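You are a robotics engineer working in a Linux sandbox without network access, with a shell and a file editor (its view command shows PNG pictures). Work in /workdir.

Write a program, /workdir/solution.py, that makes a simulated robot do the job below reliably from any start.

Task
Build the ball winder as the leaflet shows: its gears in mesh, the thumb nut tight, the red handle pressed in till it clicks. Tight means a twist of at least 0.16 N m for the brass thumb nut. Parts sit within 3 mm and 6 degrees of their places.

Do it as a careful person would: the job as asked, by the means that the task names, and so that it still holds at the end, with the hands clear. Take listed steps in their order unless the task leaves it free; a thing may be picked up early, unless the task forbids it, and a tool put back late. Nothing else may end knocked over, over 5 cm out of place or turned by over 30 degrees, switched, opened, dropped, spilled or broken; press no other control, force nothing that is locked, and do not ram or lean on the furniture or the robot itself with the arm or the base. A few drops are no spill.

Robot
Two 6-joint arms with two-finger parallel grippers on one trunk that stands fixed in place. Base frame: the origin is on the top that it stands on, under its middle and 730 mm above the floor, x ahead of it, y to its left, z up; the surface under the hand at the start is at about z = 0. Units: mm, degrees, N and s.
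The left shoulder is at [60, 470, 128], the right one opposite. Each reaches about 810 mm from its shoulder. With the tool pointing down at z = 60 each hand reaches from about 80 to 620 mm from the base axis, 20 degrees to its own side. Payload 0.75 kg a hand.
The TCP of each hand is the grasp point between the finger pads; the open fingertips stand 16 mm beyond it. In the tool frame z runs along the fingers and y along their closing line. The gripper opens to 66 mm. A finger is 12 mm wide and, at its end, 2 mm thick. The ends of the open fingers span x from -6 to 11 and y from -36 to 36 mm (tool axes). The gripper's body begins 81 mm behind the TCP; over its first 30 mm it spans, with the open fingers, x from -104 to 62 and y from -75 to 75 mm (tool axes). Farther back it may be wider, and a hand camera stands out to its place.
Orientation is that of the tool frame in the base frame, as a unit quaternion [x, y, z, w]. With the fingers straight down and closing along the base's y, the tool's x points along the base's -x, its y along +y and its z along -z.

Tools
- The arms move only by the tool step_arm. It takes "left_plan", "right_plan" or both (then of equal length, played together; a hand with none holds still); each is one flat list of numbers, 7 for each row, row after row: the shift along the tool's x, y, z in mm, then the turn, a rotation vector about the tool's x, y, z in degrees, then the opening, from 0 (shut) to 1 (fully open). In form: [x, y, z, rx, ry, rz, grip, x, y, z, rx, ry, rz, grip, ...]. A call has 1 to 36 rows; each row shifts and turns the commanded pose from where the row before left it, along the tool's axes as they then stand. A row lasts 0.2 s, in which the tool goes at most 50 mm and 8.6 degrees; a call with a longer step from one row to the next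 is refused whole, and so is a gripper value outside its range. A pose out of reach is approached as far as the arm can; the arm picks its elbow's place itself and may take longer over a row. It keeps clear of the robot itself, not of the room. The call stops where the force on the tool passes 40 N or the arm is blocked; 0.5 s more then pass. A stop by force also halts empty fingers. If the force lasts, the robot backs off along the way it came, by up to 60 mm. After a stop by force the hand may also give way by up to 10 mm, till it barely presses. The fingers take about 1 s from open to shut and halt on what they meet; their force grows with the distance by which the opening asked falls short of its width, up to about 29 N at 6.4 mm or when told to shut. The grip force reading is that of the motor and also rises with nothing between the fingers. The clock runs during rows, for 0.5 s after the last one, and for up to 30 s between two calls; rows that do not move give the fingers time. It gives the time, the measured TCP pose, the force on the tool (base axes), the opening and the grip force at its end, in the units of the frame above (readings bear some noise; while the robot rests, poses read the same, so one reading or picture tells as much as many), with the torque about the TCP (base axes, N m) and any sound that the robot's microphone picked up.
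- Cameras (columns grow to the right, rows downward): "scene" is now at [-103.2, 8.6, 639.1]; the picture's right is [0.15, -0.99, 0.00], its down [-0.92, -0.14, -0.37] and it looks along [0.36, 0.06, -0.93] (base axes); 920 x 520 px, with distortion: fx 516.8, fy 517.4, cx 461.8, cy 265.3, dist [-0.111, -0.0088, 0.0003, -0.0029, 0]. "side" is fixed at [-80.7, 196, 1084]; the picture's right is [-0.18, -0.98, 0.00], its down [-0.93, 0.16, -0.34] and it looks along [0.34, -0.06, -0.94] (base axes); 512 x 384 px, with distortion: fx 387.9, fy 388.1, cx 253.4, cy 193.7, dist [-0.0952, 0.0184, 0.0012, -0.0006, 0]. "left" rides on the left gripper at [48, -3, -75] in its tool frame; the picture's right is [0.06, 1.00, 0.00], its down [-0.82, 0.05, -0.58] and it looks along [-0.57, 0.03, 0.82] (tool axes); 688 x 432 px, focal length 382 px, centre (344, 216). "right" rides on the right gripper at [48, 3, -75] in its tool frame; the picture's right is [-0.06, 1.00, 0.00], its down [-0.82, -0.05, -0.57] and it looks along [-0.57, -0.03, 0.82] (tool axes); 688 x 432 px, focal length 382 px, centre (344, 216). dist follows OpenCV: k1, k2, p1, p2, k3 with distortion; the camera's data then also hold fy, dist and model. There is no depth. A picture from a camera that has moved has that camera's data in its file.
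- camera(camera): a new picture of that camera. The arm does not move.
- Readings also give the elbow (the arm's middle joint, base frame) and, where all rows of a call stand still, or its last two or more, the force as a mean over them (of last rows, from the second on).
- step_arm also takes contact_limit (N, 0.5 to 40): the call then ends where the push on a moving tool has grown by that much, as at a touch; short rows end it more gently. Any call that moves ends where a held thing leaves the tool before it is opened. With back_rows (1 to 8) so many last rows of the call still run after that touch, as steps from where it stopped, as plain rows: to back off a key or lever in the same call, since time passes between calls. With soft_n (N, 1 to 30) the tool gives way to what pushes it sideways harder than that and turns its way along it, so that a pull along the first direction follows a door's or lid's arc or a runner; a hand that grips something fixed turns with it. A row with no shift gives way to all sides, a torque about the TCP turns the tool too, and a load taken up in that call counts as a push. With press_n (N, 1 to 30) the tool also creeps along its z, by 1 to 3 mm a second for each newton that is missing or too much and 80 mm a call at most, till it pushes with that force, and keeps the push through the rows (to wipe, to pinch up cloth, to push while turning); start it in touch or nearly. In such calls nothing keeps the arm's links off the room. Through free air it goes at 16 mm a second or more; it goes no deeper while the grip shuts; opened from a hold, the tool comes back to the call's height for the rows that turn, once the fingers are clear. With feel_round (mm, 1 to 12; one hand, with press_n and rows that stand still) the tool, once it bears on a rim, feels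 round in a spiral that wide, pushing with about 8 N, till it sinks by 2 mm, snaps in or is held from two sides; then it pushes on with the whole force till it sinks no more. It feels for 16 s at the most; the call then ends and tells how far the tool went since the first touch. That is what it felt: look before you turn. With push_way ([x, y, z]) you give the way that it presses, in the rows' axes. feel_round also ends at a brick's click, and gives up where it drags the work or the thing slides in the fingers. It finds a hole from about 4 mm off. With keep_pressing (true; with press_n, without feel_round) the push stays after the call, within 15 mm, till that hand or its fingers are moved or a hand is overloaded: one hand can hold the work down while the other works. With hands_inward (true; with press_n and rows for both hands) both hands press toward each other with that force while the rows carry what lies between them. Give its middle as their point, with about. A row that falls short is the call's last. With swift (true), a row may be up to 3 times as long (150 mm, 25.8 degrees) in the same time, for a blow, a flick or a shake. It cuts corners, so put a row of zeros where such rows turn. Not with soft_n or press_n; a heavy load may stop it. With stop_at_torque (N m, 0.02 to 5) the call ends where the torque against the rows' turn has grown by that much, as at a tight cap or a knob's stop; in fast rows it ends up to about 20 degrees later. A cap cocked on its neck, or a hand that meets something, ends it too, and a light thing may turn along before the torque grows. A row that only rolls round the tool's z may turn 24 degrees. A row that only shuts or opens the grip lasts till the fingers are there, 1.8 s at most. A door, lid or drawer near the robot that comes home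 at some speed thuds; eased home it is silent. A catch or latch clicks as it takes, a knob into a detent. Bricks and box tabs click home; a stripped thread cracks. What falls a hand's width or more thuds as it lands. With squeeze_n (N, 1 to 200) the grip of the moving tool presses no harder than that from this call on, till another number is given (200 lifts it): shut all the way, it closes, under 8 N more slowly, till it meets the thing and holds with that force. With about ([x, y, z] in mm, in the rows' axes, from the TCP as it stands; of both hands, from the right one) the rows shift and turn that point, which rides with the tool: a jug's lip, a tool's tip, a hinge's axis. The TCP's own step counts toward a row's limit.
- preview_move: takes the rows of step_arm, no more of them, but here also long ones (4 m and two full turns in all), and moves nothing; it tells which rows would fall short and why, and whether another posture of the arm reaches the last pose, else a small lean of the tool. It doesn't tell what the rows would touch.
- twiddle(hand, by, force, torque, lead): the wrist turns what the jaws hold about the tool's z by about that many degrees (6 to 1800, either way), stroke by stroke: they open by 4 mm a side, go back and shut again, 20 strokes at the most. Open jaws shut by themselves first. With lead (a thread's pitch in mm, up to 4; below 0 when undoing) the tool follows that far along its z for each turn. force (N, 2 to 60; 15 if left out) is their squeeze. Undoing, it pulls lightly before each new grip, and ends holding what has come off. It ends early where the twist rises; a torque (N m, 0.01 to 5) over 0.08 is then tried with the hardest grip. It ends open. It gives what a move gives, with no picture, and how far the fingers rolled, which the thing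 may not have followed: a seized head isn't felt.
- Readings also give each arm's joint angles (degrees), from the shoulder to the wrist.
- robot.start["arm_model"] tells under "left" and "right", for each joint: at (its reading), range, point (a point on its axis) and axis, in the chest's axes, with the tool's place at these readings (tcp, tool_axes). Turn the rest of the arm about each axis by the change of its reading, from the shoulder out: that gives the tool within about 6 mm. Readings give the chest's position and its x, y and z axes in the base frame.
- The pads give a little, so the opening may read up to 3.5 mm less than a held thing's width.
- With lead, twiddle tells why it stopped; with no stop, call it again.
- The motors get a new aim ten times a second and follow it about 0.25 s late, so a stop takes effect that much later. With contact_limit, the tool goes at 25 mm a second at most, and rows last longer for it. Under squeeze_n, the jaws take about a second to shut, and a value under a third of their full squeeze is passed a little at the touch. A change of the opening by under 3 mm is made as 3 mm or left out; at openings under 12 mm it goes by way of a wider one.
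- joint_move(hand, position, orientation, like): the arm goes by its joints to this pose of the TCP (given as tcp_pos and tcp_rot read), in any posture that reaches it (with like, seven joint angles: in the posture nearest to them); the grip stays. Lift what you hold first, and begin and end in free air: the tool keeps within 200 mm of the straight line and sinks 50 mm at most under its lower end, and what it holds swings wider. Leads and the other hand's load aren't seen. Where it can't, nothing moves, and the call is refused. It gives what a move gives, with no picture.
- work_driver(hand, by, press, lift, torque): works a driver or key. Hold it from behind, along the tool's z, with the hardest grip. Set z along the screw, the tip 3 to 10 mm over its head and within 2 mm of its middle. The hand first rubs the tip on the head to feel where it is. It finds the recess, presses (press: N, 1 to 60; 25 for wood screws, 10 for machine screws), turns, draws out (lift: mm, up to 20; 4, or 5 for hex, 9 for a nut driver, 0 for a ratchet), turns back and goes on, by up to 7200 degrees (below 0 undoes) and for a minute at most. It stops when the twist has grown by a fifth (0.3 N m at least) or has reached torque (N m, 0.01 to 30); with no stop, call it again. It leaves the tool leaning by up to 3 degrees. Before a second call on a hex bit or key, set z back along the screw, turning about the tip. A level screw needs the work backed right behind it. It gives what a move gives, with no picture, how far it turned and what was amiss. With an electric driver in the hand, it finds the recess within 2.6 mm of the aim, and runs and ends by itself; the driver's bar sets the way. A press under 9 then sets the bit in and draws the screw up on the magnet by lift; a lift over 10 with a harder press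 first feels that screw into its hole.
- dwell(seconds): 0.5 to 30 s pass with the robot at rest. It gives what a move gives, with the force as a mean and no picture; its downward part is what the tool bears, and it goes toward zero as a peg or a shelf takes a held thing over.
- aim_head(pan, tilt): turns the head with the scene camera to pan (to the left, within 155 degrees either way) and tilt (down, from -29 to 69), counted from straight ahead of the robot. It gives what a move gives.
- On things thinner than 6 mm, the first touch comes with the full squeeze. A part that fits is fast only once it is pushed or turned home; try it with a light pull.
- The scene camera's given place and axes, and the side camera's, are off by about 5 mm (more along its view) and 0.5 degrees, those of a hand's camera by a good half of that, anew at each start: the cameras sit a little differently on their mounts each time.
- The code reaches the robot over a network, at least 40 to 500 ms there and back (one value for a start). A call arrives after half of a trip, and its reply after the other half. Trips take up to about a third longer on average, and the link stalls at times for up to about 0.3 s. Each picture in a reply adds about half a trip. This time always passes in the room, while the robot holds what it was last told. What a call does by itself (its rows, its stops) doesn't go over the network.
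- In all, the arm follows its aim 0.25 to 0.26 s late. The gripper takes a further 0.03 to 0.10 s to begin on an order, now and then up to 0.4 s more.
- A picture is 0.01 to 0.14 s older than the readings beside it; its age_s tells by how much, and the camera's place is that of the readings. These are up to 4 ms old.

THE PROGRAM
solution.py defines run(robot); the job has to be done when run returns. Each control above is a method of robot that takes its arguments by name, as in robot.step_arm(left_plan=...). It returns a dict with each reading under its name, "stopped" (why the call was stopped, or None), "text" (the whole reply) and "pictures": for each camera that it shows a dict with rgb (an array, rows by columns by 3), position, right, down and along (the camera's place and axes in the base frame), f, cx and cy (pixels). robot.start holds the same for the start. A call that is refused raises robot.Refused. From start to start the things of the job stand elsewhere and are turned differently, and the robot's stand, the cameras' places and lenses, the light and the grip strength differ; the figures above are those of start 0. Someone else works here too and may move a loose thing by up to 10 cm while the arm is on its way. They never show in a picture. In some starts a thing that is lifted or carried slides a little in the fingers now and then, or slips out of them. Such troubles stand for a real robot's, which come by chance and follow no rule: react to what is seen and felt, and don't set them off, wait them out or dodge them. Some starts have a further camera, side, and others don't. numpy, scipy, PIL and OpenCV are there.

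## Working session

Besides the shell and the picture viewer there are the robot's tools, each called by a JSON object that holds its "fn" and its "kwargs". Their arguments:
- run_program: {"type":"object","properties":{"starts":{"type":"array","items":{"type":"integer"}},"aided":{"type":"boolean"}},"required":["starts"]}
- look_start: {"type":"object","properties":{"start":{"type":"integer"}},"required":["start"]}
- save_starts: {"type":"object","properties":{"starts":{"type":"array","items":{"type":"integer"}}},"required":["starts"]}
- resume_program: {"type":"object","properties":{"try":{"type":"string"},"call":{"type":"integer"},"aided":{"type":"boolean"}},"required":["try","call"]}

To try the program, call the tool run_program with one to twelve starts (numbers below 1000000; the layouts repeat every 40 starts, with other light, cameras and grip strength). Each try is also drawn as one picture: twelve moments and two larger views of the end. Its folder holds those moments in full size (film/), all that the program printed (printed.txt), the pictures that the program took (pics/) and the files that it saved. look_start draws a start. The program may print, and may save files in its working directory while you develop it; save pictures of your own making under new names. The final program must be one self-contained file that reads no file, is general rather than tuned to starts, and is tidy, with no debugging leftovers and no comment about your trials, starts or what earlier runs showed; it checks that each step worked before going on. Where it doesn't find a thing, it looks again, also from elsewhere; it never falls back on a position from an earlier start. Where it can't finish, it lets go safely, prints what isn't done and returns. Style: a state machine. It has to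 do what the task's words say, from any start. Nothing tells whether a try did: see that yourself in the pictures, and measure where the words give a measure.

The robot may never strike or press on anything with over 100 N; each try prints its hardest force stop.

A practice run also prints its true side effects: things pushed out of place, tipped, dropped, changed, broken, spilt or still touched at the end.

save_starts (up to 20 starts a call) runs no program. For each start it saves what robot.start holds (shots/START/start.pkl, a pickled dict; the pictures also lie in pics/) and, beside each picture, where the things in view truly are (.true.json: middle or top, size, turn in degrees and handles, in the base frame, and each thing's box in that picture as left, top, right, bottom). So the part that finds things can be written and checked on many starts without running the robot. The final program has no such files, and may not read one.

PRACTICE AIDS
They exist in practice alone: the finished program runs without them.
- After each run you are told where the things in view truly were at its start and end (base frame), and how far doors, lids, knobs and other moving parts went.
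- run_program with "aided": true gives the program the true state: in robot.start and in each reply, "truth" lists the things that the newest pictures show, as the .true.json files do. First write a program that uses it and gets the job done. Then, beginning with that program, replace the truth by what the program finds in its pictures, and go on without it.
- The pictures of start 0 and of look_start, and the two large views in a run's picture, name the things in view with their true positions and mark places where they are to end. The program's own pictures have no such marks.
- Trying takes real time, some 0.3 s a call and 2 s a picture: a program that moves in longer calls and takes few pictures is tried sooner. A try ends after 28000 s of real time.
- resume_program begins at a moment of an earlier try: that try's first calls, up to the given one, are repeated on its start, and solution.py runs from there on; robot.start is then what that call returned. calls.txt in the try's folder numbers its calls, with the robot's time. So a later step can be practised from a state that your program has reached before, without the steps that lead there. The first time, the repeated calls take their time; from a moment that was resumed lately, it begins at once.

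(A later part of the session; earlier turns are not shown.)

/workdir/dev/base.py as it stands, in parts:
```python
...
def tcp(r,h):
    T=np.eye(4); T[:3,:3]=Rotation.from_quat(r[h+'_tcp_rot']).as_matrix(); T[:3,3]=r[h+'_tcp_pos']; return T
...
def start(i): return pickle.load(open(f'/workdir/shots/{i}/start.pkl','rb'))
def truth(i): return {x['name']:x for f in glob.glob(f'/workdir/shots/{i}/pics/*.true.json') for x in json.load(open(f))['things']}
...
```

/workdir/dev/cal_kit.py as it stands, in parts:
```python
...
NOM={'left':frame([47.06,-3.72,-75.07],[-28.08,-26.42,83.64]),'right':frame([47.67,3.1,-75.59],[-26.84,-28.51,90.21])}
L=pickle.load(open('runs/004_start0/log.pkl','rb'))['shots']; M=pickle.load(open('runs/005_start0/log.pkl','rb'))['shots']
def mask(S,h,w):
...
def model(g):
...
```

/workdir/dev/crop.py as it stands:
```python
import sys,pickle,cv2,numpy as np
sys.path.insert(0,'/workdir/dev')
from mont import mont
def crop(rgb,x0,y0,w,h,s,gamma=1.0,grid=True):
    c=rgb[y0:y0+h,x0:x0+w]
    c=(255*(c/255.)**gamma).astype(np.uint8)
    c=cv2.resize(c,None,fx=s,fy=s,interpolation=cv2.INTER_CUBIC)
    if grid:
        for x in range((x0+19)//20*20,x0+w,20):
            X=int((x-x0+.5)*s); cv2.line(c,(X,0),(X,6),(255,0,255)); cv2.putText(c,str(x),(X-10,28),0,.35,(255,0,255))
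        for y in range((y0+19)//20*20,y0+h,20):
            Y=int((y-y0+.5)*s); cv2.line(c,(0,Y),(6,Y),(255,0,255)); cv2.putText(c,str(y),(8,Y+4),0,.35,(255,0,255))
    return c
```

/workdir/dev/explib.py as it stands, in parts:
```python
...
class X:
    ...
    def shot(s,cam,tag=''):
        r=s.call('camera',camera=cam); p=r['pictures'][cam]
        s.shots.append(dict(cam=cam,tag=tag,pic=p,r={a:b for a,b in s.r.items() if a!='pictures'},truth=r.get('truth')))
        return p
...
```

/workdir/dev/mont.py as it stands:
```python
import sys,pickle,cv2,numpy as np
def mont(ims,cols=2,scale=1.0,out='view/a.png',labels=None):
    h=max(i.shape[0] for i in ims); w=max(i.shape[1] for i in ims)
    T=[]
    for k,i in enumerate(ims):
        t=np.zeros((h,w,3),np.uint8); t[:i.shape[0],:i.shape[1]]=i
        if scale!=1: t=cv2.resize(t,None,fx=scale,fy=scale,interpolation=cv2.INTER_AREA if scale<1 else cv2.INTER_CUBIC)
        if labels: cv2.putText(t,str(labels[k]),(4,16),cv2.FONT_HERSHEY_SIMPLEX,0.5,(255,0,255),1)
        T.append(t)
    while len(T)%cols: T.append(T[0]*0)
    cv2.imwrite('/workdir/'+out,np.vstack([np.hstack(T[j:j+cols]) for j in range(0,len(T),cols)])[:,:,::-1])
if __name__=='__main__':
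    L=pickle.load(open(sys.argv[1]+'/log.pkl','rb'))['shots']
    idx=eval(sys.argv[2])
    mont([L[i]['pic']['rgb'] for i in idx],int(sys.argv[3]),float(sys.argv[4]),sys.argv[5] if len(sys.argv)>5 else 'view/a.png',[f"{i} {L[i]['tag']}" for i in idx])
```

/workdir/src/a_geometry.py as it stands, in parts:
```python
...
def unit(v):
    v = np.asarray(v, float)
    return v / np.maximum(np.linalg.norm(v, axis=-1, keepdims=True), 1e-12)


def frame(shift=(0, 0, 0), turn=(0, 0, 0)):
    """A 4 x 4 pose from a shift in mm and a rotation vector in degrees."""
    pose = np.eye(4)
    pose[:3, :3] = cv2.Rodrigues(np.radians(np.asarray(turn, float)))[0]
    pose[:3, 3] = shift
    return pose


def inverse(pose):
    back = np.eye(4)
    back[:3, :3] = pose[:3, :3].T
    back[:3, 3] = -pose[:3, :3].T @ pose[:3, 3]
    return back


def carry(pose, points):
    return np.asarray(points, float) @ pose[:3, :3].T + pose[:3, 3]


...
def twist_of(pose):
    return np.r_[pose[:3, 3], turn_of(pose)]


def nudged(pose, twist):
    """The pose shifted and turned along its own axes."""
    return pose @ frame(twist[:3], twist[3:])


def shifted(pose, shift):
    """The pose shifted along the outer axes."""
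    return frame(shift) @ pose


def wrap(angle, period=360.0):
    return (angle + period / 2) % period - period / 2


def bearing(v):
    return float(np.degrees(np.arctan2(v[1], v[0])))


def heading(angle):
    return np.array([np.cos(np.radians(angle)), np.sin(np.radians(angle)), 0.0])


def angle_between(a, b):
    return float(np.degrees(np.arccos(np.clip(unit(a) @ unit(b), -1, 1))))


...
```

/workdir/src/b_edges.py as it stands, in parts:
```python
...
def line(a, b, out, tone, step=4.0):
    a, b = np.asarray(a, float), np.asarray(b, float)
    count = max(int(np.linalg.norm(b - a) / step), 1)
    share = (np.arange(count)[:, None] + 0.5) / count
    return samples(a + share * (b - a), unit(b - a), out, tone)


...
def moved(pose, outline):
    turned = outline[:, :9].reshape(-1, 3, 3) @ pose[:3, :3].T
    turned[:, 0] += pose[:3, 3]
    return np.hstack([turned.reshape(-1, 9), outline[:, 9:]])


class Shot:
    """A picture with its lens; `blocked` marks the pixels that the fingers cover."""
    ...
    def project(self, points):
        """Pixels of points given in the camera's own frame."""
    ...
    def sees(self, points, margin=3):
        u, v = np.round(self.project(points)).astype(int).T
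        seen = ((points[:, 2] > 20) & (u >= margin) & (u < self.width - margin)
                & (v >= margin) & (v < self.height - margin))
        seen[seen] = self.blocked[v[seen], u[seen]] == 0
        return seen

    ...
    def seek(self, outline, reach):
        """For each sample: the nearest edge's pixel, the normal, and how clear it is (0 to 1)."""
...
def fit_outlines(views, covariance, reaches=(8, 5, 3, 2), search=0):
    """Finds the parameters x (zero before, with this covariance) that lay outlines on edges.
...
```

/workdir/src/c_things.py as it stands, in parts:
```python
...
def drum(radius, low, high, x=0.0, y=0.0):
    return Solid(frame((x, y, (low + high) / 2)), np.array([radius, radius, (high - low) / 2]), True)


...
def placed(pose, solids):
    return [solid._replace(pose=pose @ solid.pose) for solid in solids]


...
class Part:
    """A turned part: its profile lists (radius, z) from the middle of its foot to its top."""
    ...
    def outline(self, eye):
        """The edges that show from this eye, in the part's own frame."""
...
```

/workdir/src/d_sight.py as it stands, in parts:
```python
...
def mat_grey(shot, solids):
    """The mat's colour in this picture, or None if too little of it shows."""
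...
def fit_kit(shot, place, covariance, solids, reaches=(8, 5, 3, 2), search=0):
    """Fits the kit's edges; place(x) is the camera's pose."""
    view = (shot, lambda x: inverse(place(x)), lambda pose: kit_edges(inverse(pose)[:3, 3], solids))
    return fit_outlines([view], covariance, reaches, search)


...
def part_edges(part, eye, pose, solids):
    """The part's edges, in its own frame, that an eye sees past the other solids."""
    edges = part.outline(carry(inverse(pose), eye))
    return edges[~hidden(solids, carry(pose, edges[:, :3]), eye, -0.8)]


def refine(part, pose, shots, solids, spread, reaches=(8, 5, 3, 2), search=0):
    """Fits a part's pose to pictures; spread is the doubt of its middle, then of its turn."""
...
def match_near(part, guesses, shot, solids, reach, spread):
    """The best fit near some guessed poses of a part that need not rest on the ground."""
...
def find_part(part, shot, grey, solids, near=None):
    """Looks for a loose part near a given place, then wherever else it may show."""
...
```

View /workdir/view/a.png

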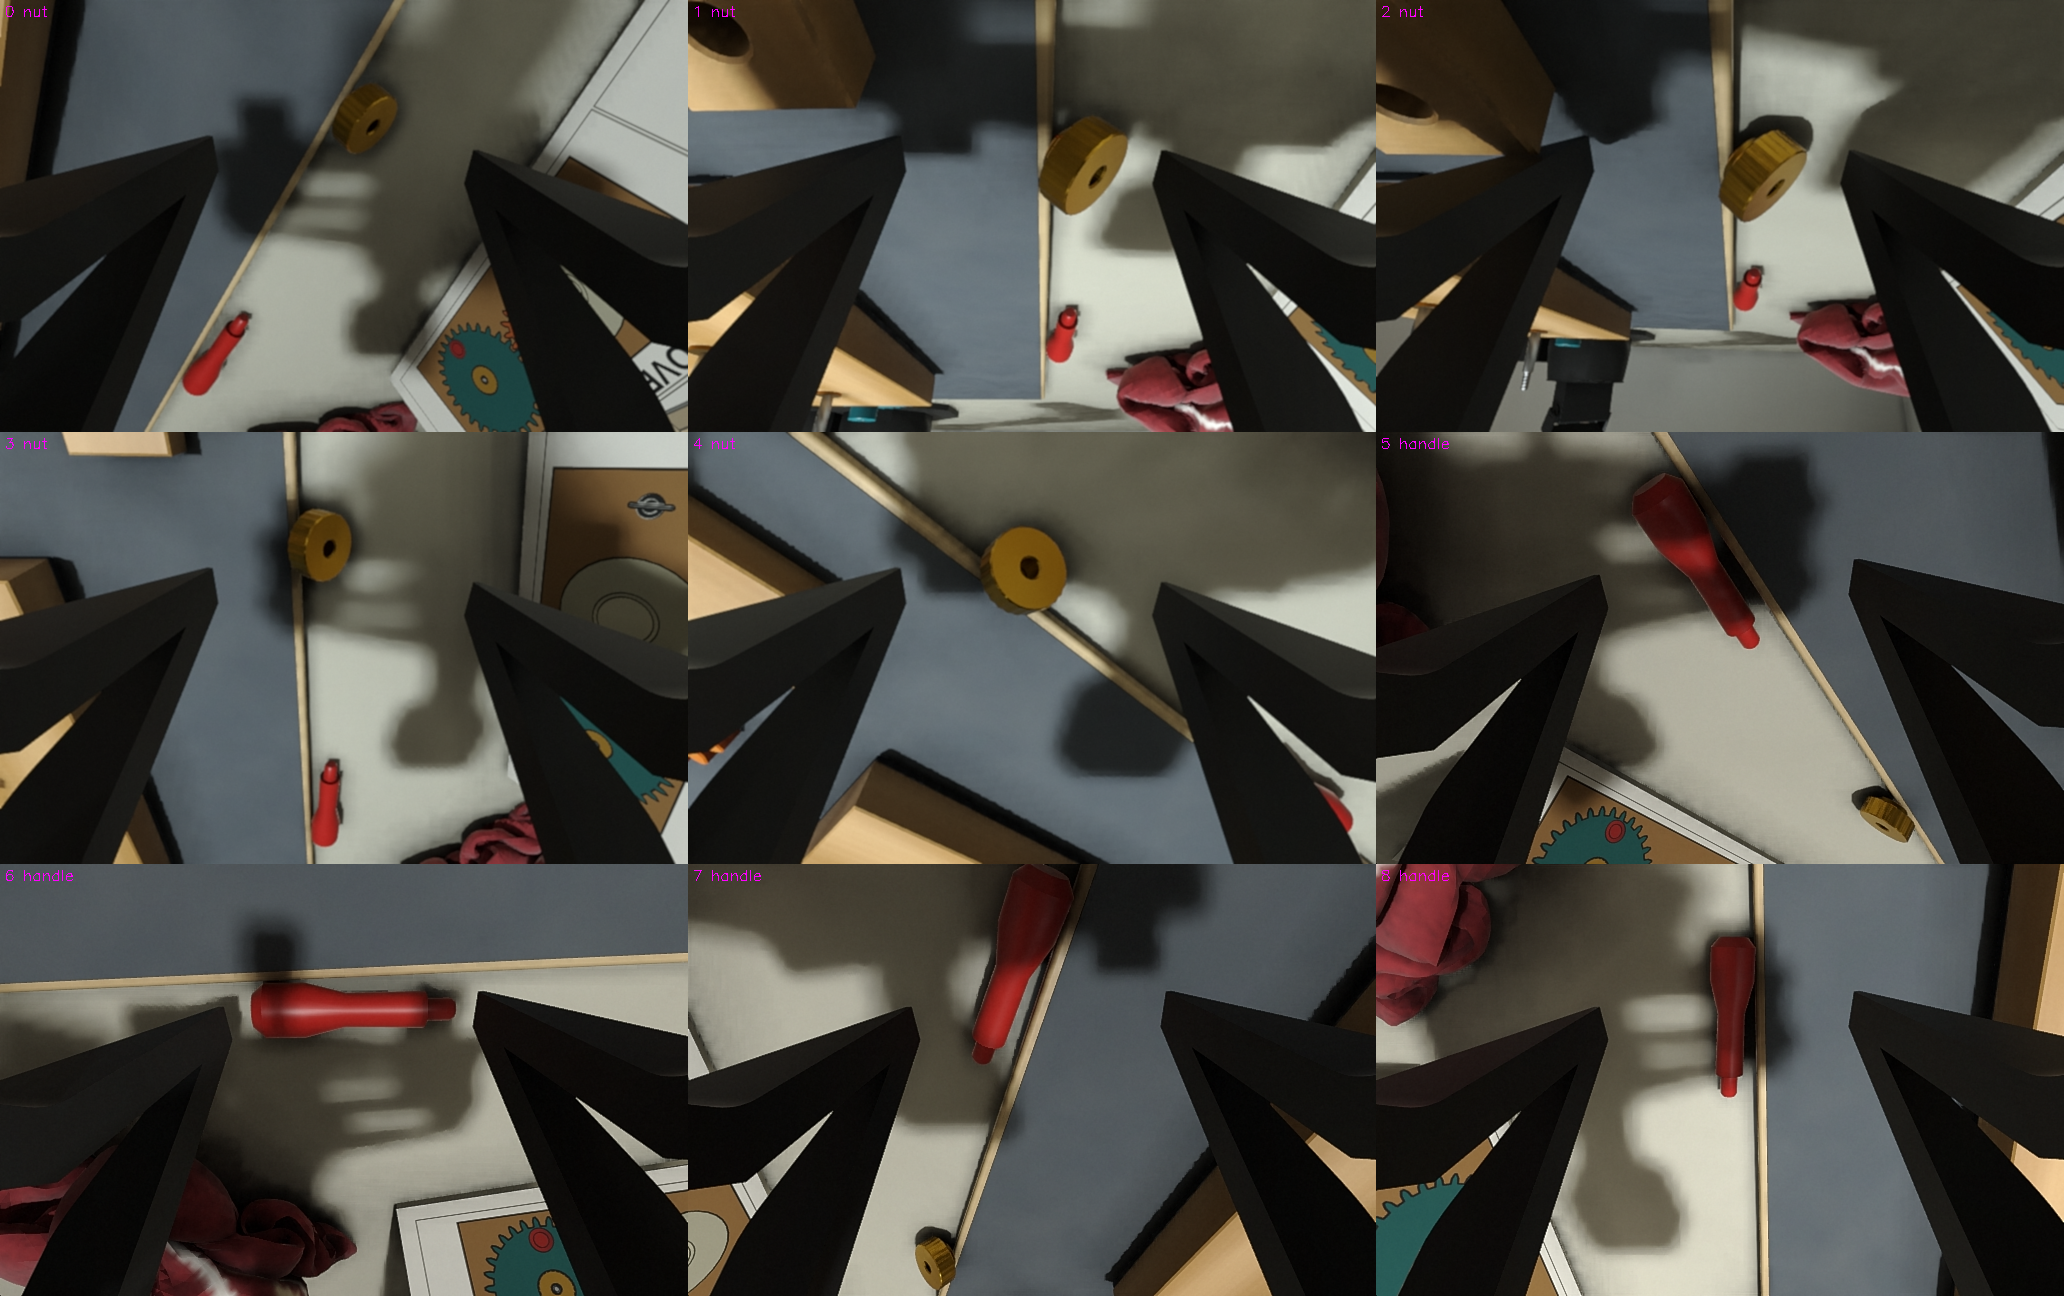

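```bash
cd /workdir && cat > src/e_arm.py <<'EOF'
# ---------------------------------------------------------------- the arm's build

def finger_outline(width):
    """The edges of the fingers that a hand camera sees, in the tool's frame."""
    edges = []
    for side in (1, -1):
        near, far, root, outer, back = (np.array([x, side * (y + width / 2), z]) for x, y, z in (
            (7.0, 0, 16.6), (-1.8, 0, 16.5), (-22.06, 5.65, -39.1), (8.2, 2.6, 15.4), (16.2, 19.5, -24.0)))
        edges += [line(near, far + (1, 0, 0), (0, -side, 0), DARK, 1.0),
                  line(0.97 * far + 0.03 * root, root, (0, -side, 0), DARK, 2.4),
                  line(outer, back, (1, 0, 0.5), DARK, 2.2)]
    return np.vstack(edges)


def finger_cover(shot, mount, width):
    """The pixels that the fingers cover, with a margin."""
    cover = np.zeros((shot.height, shot.width), np.uint8)
    blade = [(8.2, 0, 16.6), (-1.8, 0, 16.5), (-26, 6.7, -50), (-26, 25, -50), (18.5, 25, -35), (8.2, 2.2, 16.6)]
    knuckle = [(x, y, z) for x, z in ((28, -42), (30, -55), (10, -62), (20, -35)) for y in (5, 28)]
    for side in (1, -1):
        for piece in (blade, knuckle):
            corners = (np.array(piece) + (0, width / 2, 0)) * (1, side, 1)
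            pixels = np.round(shot.project(carry(inverse(mount), corners))).astype(np.int32)
            cv2.fillConvexPoly(cover, cv2.convexHull(pixels), 1)
    return cv2.dilate(cover, np.ones((11, 11), np.uint8))


def hand_points(width):
    """Points on the fingers, then on the gripper's body and cameras, in the tool's frame."""
    fingers = [(x, side * (width / 2 + y), z)
               for z in (16, 10, 3, -5, -14, -24, -38, -52, -66)
               for x in np.linspace(max(-2 - 0.37 * (16 - z), -26), min(8 + 0.25 * (16 - z), 30), 4)
               for y in (0.1 * (16 - z), min(2 + 0.44 * (16 - z), 28)) for side in (1, -1)]
    rail = [(x, y, z) for x in (-24, 0, 24) for y in np.linspace(-76, 76, 9) for z in (-80, -100, -125)]
    cameras = [(x, y, z) for y in (-26, 0, 26)
               for x, z in ((44, -70), (63, -70), (63, -95), (-45, -90), (-65, -90), (-85, -90),
                            (-105, -90), (-105, -115), (-105, -140))]
    wrist = [(*(48 * heading(angle))[:2], z) for angle in range(0, 360, 45) for z in (-150, -190, -230)]
    return np.array(fingers), np.array(rail + cameras + wrist)


class Chain:
    """An arm's six moving joints, in the robot's frame."""

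    def __init__(self, model, reading):
        self.used = [k for k, axis in enumerate(model["axis"]) if np.any(axis)]
        chest = frame(reading["chest position"])
        self.points = carry(chest, model["point"])[self.used]
        self.axes = unit(np.array(model["axis"])[self.used])
        self.at = np.array(model["at"])[self.used]
        self.range = np.array(model["range"])[self.used]
        self.tool = chest @ frame(model["tcp"])
        self.tool[:3, :3] = Rotation.from_matrix(np.transpose(model["tool_axes"])).as_matrix()

    def forward(self, joints):
        """The tool's pose, and its twist for a degree of each joint."""
        pose, points, axes = np.eye(4), [], []
        for point, axis, angle in zip(self.points, self.axes, joints - self.at):
            points.append(carry(pose, point))
            axes.append(pose[:3, :3] @ axis)
            turn = frame(turn=axis * angle)
            turn[:3, 3] = point - turn[:3, :3] @ point
            pose = pose @ turn
        pose = pose @ self.tool
        points, axes = carry(inverse(pose), points), np.array(axes) @ pose[:3, :3]
        return pose, np.hstack([np.radians(np.cross(points, axes)), axes]).T

    def solve(self, target, joints):
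        """The joint angles near the given ones that reach a pose, or None."""
        weights = np.array([1, 1, 1, 4, 4, 4.0])
        for _ in range(30):
            pose, jacobian = self.forward(joints)
            miss = twist_of(inverse(pose) @ target) * weights
            if np.linalg.norm(miss) < 0.02:
                return joints
            jacobian = jacobian * weights[:, None]
            step = np.linalg.solve(jacobian.T @ jacobian + 0.01 * np.eye(6), jacobian.T @ miss)
            joints = joints + step / max(1, np.abs(step).max() / 25)
        return None

    def posture(self, target):
        """Joint angles with the elbow up that reach a pose well inside their ranges, or None."""
        wrist = carry(target, (0, 0, -200))
        swivel = bearing(wrist - self.points[0])
        joints = self.solve(target, np.array([swivel, 10, 85, 0, 85, wrap(swivel - bearing(-target[:3, 0] + target[:3, 2]))]))
        if joints is None:
            return None
        joints[5] = wrap(joints[5])
        inside = np.all((joints > self.range[:, 0] + 6) & (joints < self.range[:, 1] - 6))
        return joints if inside and joints[2] > 22 and joints[4] > 8 and abs(joints[3]) < 100 else None
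EOF
cat > dev/an_drift.py <<'EOF'
exec(open('/workdir/dev/base.py').read())
def fit_mount(shot,mount,w):
    best=None
    for d in (-6,-3,0,3,6):
        m=nudged(mount,[0,0,d,0,0,0])
        f=fit_outlines([(shot,lambda x:inverse(nudged(m,x)),lambda p:finger_outline(w))],np.diag([2,2,3,.3,.3,.3])**2,(12,8,5,3,2),20)
        if best is None or f.support>best[1]: best=(nudged(m,f.x),f.support)
    return best
def load(run,i,hs=('left','right')):
    L=pickle.load(open(f'/workdir/runs/{run}/log.pkl','rb')); t=truth(i); s=start(i)
    kit=frame((145,t['yarn guide']['centre'][1]-245,0)); out=[]
    sol=[drum(57,9,21,*(np.array(t['crank wheel']['centre'])-kit[:3,3])[:2]),drum(29,9,21,*(np.array(t['small gear']['centre'])-kit[:3,3])[:2])]+placed(frame((*(np.array(t['yarn spindle']['centre'])-kit[:3,3])[:2],9)),SPINDLE.solids)
    for h in hs:
        V=[v for v in L['shots'] if v['cam']==h and v['r'][h+'_grip_width']>65]
        if not V: continue
        S=Shot(V[0]['pic']); nom=inverse(tcp(V[0]['r'],h))@S.pose
        m,q=max((fit_mount(Shot(v['pic']),nom,66) for v in V[:3]),key=lambda a:a[1]); print(h,'mount',twist_of(inverse(nom)@m),q)
        C=Chain(L['model'][h],V[0]['r']); d=np.zeros(6); first=True
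        for v in V:
            S=Shot(v['pic']); S.blocked=finger_cover(S,m,66); R=tcp(v['r'],h); R0=nudged(inverse(kit)@R,d)
            f=fit_kit(S,lambda x:nudged(R0,x)@m,np.diag([5,5,5,2,2,2.] if first else [2,2,2,1,1,1])**2,sol,(20,12,8,5,3,2),40 if first else 20)
            T=nudged(R0,f.x); dd=twist_of(inverse(inverse(kit)@R)@T); S.pose=T@m
            if f.support>.6 and f.count>60: d=dd; first=False
            q=np.array(v['r'][h+'_joint angles'])[C.used]
            out.append(dict(h=h,S=S,d=dd,f=f,q=q,J=C.forward(q)[1],R=inverse(kit)@R,tag=v['tag'],rgb=v['pic']['rgb'],m=m,kit=kit))
    return out
if __name__=='__main__':
    for run,i in (('006_start1',1),('006_start2',2),('004_start0',0)):
        for o in load(run,i): print(o['h'][0],o['q'].round(1),o['d'],'%.2f %3d'%(o['f'].support,o['f'].count),np.sqrt(np.diag(o['f'].covariance))[[0,2,4]])
EOF
python dev/an_drift.py
```

```text
right mount [ 2.42  1.63 -4.2  -0.03 -0.01  0.17] 1.0
r [80.1 25.2 74.1  0.5 82.   0.8] [-4.56 -0.08  0.31  4.2  -0.42  2.44] 0.94 268 [0.24 0.28 0.05]
r [80.7 25.9 72.9  1.4 83.4  2.1] [-4.85  0.07  0.46  4.2  -0.65  2.67] 0.98 276 [0.19 0.19 0.05]
r [80.5 25.9 72.9  0.7 82.8  1.5] [-4.58  0.08  0.38  4.24 -0.54  2.59] 0.97 280 [0.21 0.22 0.05]
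r [80.  25.9 73.2 -0.5 81.7  0.2] [-4.47  0.27 -0.49  4.09 -0.36  2.48] 0.92 258 [0.26 0.22 0.05]
r [79.5 25.9 73.7 -1.6 80.7 -1. ] [-4.34  0.13 -0.82  4.06 -0.33  2.47] 0.97 257 [0.27 0.18 0.05]
r [79.1 25.9 74.2 -2.8 79.7 -2.1] [-4.2  -0.07 -0.88  4.04 -0.3   2.4 ] 0.97 256 [0.27 0.16 0.05]
r [79.3 25.9 74.3 -2.  80.2 -1.6] [-4.7   0.03 -0.77  4.05 -0.27  2.43] 0.96 252 [0.26 0.19 0.05]
r [79.8 25.9 74.3 -0.8 81.  -0.2] [-4.55  0.1  -0.56  4.06 -0.3   2.5 ] 0.95 254 [0.26 0.2  0.05]
r [80.2 25.9 73.8  0.2 82.1  1. ] [-4.6   0.31  0.    4.09 -0.48  2.63] 0.93 251 [0.24 0.21 0.05]
r [80.6 26.1 72.8  1.4 83.7  2. ] [-4.89  0.57  0.39  4.2  -0.65  2.69] 0.98 269 [0.21 0.2  0.05]
r [80.5 26.1 72.6  0.5 82.8  1.6] [-4.85  0.07  0.14  4.19 -0.5   2.6 ] 0.96 277 [0.21 0.21 0.05]
r [80.  26.2 73.2 -0.6 81.7  0.4] [-4.18  0.29 -0.59  4.08 -0.3   2.49] 0.92 255 [0.27 0.22 0.05]
r [79.8 26.2 75.4 -0.8 80.1 -0.3] [-4.47  0.13 -0.69  4.   -0.27  2.4 ] 0.96 221 [0.27 0.19 0.06]
r [79.7 26.2 76.5 -0.8 79.  -0.1] [-4.63  0.14 -0.64  4.03 -0.39  2.38] 0.94 206 [0.25 0.18 0.06]
r [79.6 25.6 78.1 -0.7 78.1 -0.2] [-4.47  0.03 -0.45  4.01 -0.32  2.29] 0.95 203 [0.17 0.17 0.06]
r [79.4 25.5 79.7 -0.7 76.7 -0.3] [-4.63  0.19 -0.26  4.02 -0.39  2.09] 0.95 190 [0.14 0.15 0.05]
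right mount [ 2.73 -0.32 -5.95 -0.01 -0.16 -0.16] 0.9500620206197102
r [80.1 25.  73.4  0.6 82.5  1.1] [ 1.59 -1.71 -1.2  -0.18  0.79 -1.24] 0.87 268 [0.23 0.22 0.05]
r [80.6 25.6 72.5  1.6 83.7  2. ] [ 1.5  -1.55 -1.11 -0.08  0.82 -1.13] 0.87 263 [0.19 0.21 0.05]
r [80.5 25.6 72.5  0.6 83.   1.5] [ 2.08 -1.64 -1.3  -0.22  0.79 -1.17] 0.88 268 [0.27 0.21 0.05]
r [80.  25.6 73.3 -0.6 81.5  0.3] [ 2.06 -1.65 -0.83 -0.23  0.77 -1.23] 0.94 264 [0.25 0.21 0.05]
r [79.5 25.6 73.8 -1.6 80.5 -1. ] [ 2.01 -1.79 -0.92 -0.26  0.79 -1.14] 0.96 266 [0.25 0.2  0.05]
r [79.  25.6 74.4 -2.6 79.  -2.1] [ 2.14 -1.88 -0.9  -0.33  0.83 -1.27] 0.95 259 [0.28 0.17 0.05]
r [79.3 25.6 74.6 -1.7 79.9 -1.4] [ 1.76 -1.8  -1.97 -0.21  0.76 -1.22] 0.96 261 [0.27 0.19 0.05]
r [79.7 25.6 74.1 -0.6 81.  -0.3] [ 1.73 -1.69 -0.99 -0.24  0.85 -1.18] 0.96 252 [0.23 0.19 0.05]
r [80.3 25.6 73.6  0.2 82.   1. ] [ 1.69 -1.7  -1.1  -0.24  0.88 -1.16] 0.95 248 [0.2  0.21 0.05]
r [80.6 25.6 72.8  1.7 83.4  2.1] [ 1.79 -1.39 -1.1  -0.07  0.83 -1.26] 0.86 254 [0.19 0.21 0.05]
r [80.4 25.6 72.8  0.9 82.8  1.1] [ 1.77 -1.69 -1.19 -0.17  0.78 -1.15] 0.87 260 [0.24 0.22 0.05]
r [79.9 25.6 73.4 -0.6 81.5  0. ] [ 2.01 -1.93 -0.91 -0.19  0.85 -1.18] 0.96 268 [0.26 0.21 0.05]
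r [79.8 25.6 75.1 -0.7 80.  -0.1] [ 1.66 -1.79 -0.94 -0.24  0.74 -1.25] 0.96 237 [0.19 0.19 0.05]
r [79.8 25.6 76.7 -0.6 78.9 -0.2] [ 2.03 -1.58 -1.01 -0.25  0.72 -1.21] 0.96 207 [0.18 0.18 0.06]
r [79.6 25.1 78.1 -0.6 77.9 -0.4] [ 1.79 -1.78 -1.07 -0.25  0.7  -1.18] 0.96 197 [0.17 0.17 0.06]
r [79.4 25.1 79.4 -0.6 76.9 -0.6] [ 2.14 -1.89 -1.06 -0.2   0.77 -1.27] 0.94 172 [0.19 0.16 0.06]
left mount [-1.61 -1.13  1.06 -0.01  0.16 -0.12] 1.0
right mount [-0.65  0.33  2.19 -0.08 -0.35  0.09] 0.8897682544759627
l [ 71.8 -30.5 119.8  -0.9  90.8   1.9] [ 2.52 -4.34 -2.71  2.79 -0.39 -0.22] 0.98 492 [0.2  0.29 0.06]
l [ 71.8 -29.6 130.2  -0.9  79.1   1.9] [ 1.68 -4.41 -2.86  2.83 -0.37 -0.7 ] 0.98 429 [0.15 0.25 0.06]
l [ 62.3 -12.3 109.3  -0.8  83.2  31.8] [ 3.25 -1.67 -2.81  2.6   1.07 -0.64] 0.95 192 [0.4  0.22 0.12]
l [ 62.   -9.9 117.6  -1.   71.8  62. ] [ 3.23 -0.6  -2.54  1.69  2.13 -1.18] 0.92 128 [0.39 0.67 0.21]
l [ 47.8 -13.2 120.1  -0.9  73.7 -22. ] [ 0.15 -2.73 -2.16  2.49 -1.36 -1.  ] 0.96 231 [0.21 0.31 0.1 ]
l [ 46.3 -32.4 139.9   1.6  43.2  -4.7] [ 0.15 -0.27 -2.66  1.86 -0.52 -2.07] 0.98  97 [0.53 0.69 0.25]
l [ 76.1  -1.9 105.9  -1.1  76.7  16.5] [ 2.38 -2.36 -3.74  2.74  0.22 -0.84] 0.96 301 [0.16 0.18 0.06]
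l [ 75.9   3.8 114.7  -1.2  61.5  16.5] [ 1.9  -2.22 -3.88  2.67  0.17 -1.41] 0.91 147 [0.09 0.17 0.08]
l [77.9 12.3 95.5 -1.1 72.6 18.2] [ 2.3  -1.67 -5.02  2.87  0.32 -1.14] 0.90 189 [0.2  0.21 0.07]
l [ 84.8  -1.7 122.5 -29.2  32.   46. ] [ 0.48  2.54 -3.31  1.18  0.58 -2.46] 0.90 192 [0.2  0.24 0.06]
r [ 71.3 -14.2 113.7  -0.4  80.   11.6] [ 1.88  0.24 -0.41 -0.69  0.55 -4.67] 0.99 297 [0.2  0.24 0.06]
r [ 71.4  -6.9 127.   -0.4  59.6  11.5] [ 1.65 -0.89 -0.72 -0.77  0.48 -4.45] 0.96 107 [0.2  0.19 0.09]
r [ 68.8   8.6 112.    3.   83.8   7.7] [ 1.58 -0.5  -0.89 -1.01  0.5  -4.72] 1.00  48 [0.95 0.64 0.59]
r [ 62.  -28.5 154.5  26.3  23.5 -39.8] [ 0.45 -1.03 -0.23 -0.27  0.15 -3.94] 0.69 251 [0.35 0.35 0.05]
r [ 58.9   7.6 103.3  -0.4  69.   -1. ] [ 1.61 -0.47 -1.23 -0.74  0.42 -4.49] 1.00  85 [0.33 0.67 0.5 ]
r [ 59.   11.4 107.4  -0.5  60.7  -0.8] [ 1.81 -0.67 -1.08 -0.72  0.39 -4.35] 1.00  57 [1.29 1.53 0.74]
r [58.9 27.4 87.1 -0.7 90.3 -0.9] [ 1.83 -0.15 -0.92 -0.8   0.51 -4.58] 1.00  31 [1.54 1.27 0.9 ]
r [ 56.9  -1.6 137.2   6.9  10.9  -9.4] [ 0.79 -1.56 -1.39 -0.2   0.49 -4.  ] 0.95 106 [1.51 1.73 0.26]
r [66.7 21.  91.8 -0.5 67.1  7. ] [ 2.04  1.41 -0.42  0.68  0.03 -4.38] 0.96  64 [0.43 0.29 0.49]
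r [66.7 22.5 93.  -0.3 63.9  6.3] [ 1.98  1.32 -0.61  0.64 -0.24 -4.42] 0.98  47 [1.82 1.25 0.53]
r [67.1 18.4 80.9 -0.3 82.7  7.1] [ 2.6   0.7   0.26 -0.23  0.07 -4.67] 0.96 212 [0.29 0.46 0.13]
r [ 78.7  15.5  77.7  -0.5  89.2 -10.8] [ 2.81 -0.23 -1.61 -1.12  0.39 -4.77] 0.94 336 [0.29 0.24 0.05]
r [ 78.8  15.7  89.   -0.6  75.  -10.9] [ 2.94 -0.57 -1.11 -1.11  0.45 -4.49] 0.94 259 [0.23 0.19 0.05]
r [78.7 16.2 90.5 -0.6 73.  78.4] [ 0.09 -2.26 -0.93  0.24  0.89 -4.45] 0.89 114 [0.18 0.2  0.07]
r [80.2 29.7 70.1 -0.6 80.4 79.8] [-0.72 -2.34 -0.21  0.19  0.92 -4.72] 0.95 128 [0.13 0.15 0.07]
r [ 77.2  54.6  28.4   7.7 120.8  20.3] [ 1.58 -2.35 -1.68 -0.79  0.92 -5.27] 0.89 113 [0.22 0.22 0.12]
r [ 84.9   2.1 121.2 -31.   29.7  48.3] [ 2.07 -4.09 -1.08  0.13  0.77 -4.13] 0.92 241 [0.19 0.18 0.05]
r [ 85.8  12.1 106.5 -28.9  32.9  46.3] [ 1.77 -4.2  -0.72  0.07  0.89 -4.16] 0.87 213 [0.13 0.18 0.05]
```

```bash
cd /workdir && cat > dev/cal_prof.py <<'EOF'
exec(open('/workdir/dev/an_drift.py').read().split("if __name__")[0])
def rectify(o,T,part,zr,rr,s=10,g=.7):
    S=o['S']; origin=T[:3,3]; axis=T[:3,2]; side=unit(np.cross(axis,S.pose[:3,3]-carry(T,part.middle)))
    z,r=np.meshgrid(np.arange(zr[0],zr[1],1/s),np.arange(-rr,rr,1/s))
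    P=origin+z[...,None]*axis+r[...,None]*side
    im=cv2.remap(big(o['rgb'],1,g),S.pixels(P).astype(np.float32),None,cv2.INTER_CUBIC)
    for zz in range(0,zr[1],5):
        X=int((zz-zr[0])*s); cv2.line(im,(X,0),(X,12),(255,0,255)); cv2.putText(im,str(zz),(X-8,24),0,.4,(255,0,255))
    E=carry(T,part_edges(part,S.pose[:3,3],T,[])[:,:3]); n=np.cross(axis,side); eye=S.pose[:3,3]
    Q=eye+(E-eye)*(((origin-eye)@n)/((E-eye)@n))[:,None]-origin
    for a,b in zip(Q@axis,Q@side): cv2.circle(im,(int((a-zr[0])*s),int((b+rr)*s)),1,(0,255,0),-1)
    return im
def tune(make,p,groups,sig):
    p=np.array(p,float); p0=p.copy()
    for reach in (5,4,3,2,2):
        part=make(p)
        for g in groups: g[1]=refine(part,g[1],[o['S'] for o in g[0]],[],(3,3,3,5,5,5),(reach,)).pose
        A=[]
        for gi,(os_,T) in enumerate(groups):
            for o in os_:
                S=o['S']; e=moved(inverse(S.pose)@T,part.outline(carry(inverse(T),S.pose[:3,3]))); e=e[S.sees(e[:,:3])]
                q,n,c=S.seek(e,reach); A.append((gi,S,q,n,c,moved(inverse(T)@S.pose,e)))
        # move every sample with the profile's vertices
        def where(e,prof0):
            r=np.hypot(e[:,0],e[:,1]); P=np.c_[r,e[:,2]]; a,b=prof0[:-1],prof0[1:]
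            t=np.clip(np.einsum('nki,ki->nk',P[:,None]-a,b-a)/np.sum((b-a)**2,1),0,1)
            d=np.linalg.norm(P[:,None]-a-t[...,None]*(b-a),axis=2); d[:,[0,-1]]+=1e-6; k=d.argmin(1); return k,t[np.arange(len(k)),k],r
        W=[where(a[5],part.profile) for a in A]
        def res(x):
            dp=make(x[:len(p)]).profile-part.profile; R=[]
            for (gi,S,q,n,c,e),(k,t,r) in zip(A,W):
                d=dp[k]*(1-t[:,None])+dp[k+1]*t[:,None]
                P=e[:,:3]+np.c_[e[:,:2]/r[:,None]*d[:,:1],d[:,1]]
                R.append(np.sum((S.pixels(carry(nudged(groups[gi][1],x[len(p)+6*gi:][:6]),P))-q)*n,1)*c)
            return np.r_[np.concatenate(R),(x[:len(p)]-p0)/sig,x[len(p):]*.2]
        x=least_squares(res,np.r_[p,np.zeros(6*len(groups))],loss='cauchy',f_scale=.7,max_nfev=12,diff_step=None).x
        p=x[:len(p)]
        for gi,g in enumerate(groups): g[1]=nudged(g[1],x[len(p)+6*gi:][:6])
    part=make(p); print(part.name,part.profile.round(1).tolist(),[round(refine(part,g[1],[o['S'] for o in g[0]],[],(1,1,1,1,1,1),(2,)).quality,2) for g in groups],[ (carry(g[1],part.middle),angle_between(g[1][:3,2],UP)) for g in groups])
    return part
A=load('007_start10',10); B=load('004_start0',0); C=load('005_start0',0,('right',))
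for o in A+C: print(o['tag'],o['d'],o['f'].support,o['f'].count)
def first(part,o,near): return find_part(part,o['S'],mat_grey(o['S'],[BASE]),[BASE,HOLDER],np.array(near,float)).pose
hA=[o for o in A if o['tag']=='handle']; T=first(HANDLE,hA[1],[171,-29,8])
ims=[]
H=tune(lambda p:Part('handle',RED,[(0,0),(p[0],0),(p[1],p[2]),(p[1],p[3]),(p[4],p[3]),(p[5],p[6]),(p[7],p[8]),(p[9],p[10]),(p[11],71),(0,71)]),[2.9,4,1.2,11,6.5,6,39,9.4,54,9.4,67,6.5],g:=[[[hA[1]],T],[[hA[3]],T],[[hA[0]],T],[[hA[2]],T]],1.)
ims+=[rectify(x[0][0],x[1],H,(-8,80),13) for x in g[:2]]
nA=[o for o in A if o['tag']=='nut']; T=shifted(frame(turn=(0,45,0)),(168-5,145,11-5))
mk=lambda p:Part('nut',WARM,[(0,0),(p[0],0),(p[0],p[1]),(p[2],p[1]),(p[2],14),(0,14)],[(0,14,3.3),(0,0,3.3)])
g=[[[o],match_near(mk([9,5,13.4]),[T],o['S'],[],8,(3,3,3,8,8,8)).pose] for o in nA]
N=tune(mk,[9,5,13.4],g,1.)
ims.append(np.hstack([rectify(x[0][0],x[1],N,(-10,22),17) for x in g[:3]]))
sB=[o for o in B+C if o['tag'] in('spindle','side')]; print([o['tag'] for o in B])
g=[[sB,frame((124-145,282.4-25,9))]]
P=tune(lambda p:Part('spindle',WHITE,[(0,0),(19,0),(19,14),(12,14),(12,p[0]),(p[1],p[0]),(p[1],p[2]),(p[3],p[2]),(p[4],p[5]),(p[6],p[7]),(p[6],p[8]),(p[9],115),(0,115)]),[25,44,29,18,17.4,102,20,105,112,17],g,2.)
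ims.append(rectify(sB[-2],g[0][1],P,(-10,125),50,7))
W=max(i.shape[1] for i in ims)
cv2.imwrite('view/a.png',np.vstack([np.pad(i,((0,0),(0,W-i.shape[1]),(0,0))) for i in ims])[:,:,::-1])
EOF
python dev/cal_prof.py
```

```text
left mount [ 1.04 -2.46  0.73 -0.07  0.04  0.09] 0.9741575876871745
right mount [-1.36  0.42 -1.22  0.04 -0.41 -0.03] 0.96
left mount [-1.61 -1.13  1.06 -0.01  0.16 -0.12] 1.0
right mount [-0.65  0.33  2.19 -0.08 -0.35  0.09] 0.8897682544759627
right mount [-0.23 -0.    2.25 -0.14 -0.34  0.14] 0.98989898989899
nut [ -3.21   5.21 -13.69  -1.98   2.14   2.72] 1.0 75.0
nut [ -4.08  -1.98 -15.4    1.08   2.75   3.91] 0.6301290212980823 121.6149011105299
nut [ -3.11  -4.29 -12.72   3.23   2.17   3.08] 0.6042185393704961 122.6563634922107
nut [ -4.11   3.57 -11.12  -0.43   3.27   2.59] 0.7496292553523666 58.4710819174846
nut [ -0.55   0.38 -10.46   2.96   1.68   3.42] 0.6085955293811097 59.642361879348755
handle [-0.35 -0.59 -0.11  0.14  0.06 -0.73] 1.0 48.0
handle [-0.53 -0.   -0.18  0.26 -0.07 -0.77] 1.0 38.0
handle [ 0.24 -0.68 -0.63 -0.18  0.23 -0.69] 0.9310344827586207 54.0
handle [-2.32  5.69  6.37  0.4   0.22 -0.5 ] 0.8888888888888888 40.0
open 1 [0. 0. 0. 0. 0. 0.] 0.0 0
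side [ 2.11 -2.85 -1.02 -0.19  0.52 -4.2 ] 0.9648700336956492 126.39797441413005
side [ 1.37 -1.8  -2.24 -0.35 -0.03 -4.27] 0.8157082923407694 84.01795411109924
side [ 2.24 -4.07  0.23 -0.24  0.64 -4.34] 0.9251265765260194 121.19158152490854
handle [[0.0, 0.0], [2.8, 0.0], [3.6, 0.5], [3.6, 10.8], [6.3, 10.8], [5.7, 38.1], [9.1, 53.3], [9.0, 66.9], [5.7, 71.0], [0.0, 71.0]] [0.89, 0.3, 0.79, 0.89] [(array([171.29, -28.69,   8.14]), 86.14827125938197), (array([170.44, -28.66,  -1.33]), 89.42789768410081), (array([171.42, -28.31,   7.9 ]), 85.73817019286577), (array([171.04, -28.05,   7.53]), 86.30620480356616)]
nut [[0.0, 0.0], [9.2, 0.0], [9.2, 4.1], [13.3, 4.1], [13.3, 14.0], [0.0, 14.0]] [0.74, 0.11, 0.25, 0.89, 0.73] [(array([165.91, 143.14,  22.8 ]), 45.452434391931554), (array([168.79, 134.98,  10.85]), 35.125208563877806), (array([168.29, 133.11,  12.27]), 48.39095843342833), (array([162.5 , 140.66,  25.56]), 47.96003305468971), (array([159.91, 143.63,  23.16]), 48.419039521470786)]
['spindle', 'spindle', 'handle', 'handle', 'guide', 'guide', 'base', 'base', 'base', 'base', 'wheel', 'wheel', 'wheel top', 'wheel side', 'gear', 'gear', 'gear top', 'gear side', 'nut', 'nut', 'base', 'base', 'base', 'base', 'base', 'base', 'base', 'base']
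spindle [[0.0, 0.0], [19.0, 0.0], [19.0, 14.0], [12.0, 14.0], [12.0, 28.5], [44.5, 28.5], [44.5, 29.1], [18.4, 29.1], [17.6, 101.8], [20.1, 104.3], [20.1, 111.6], [17.0, 115.0], [0.0, 115.0]] [0.62] [(array([-20.71, 256.49,  67.02]), 0.1794288528835934)]
```

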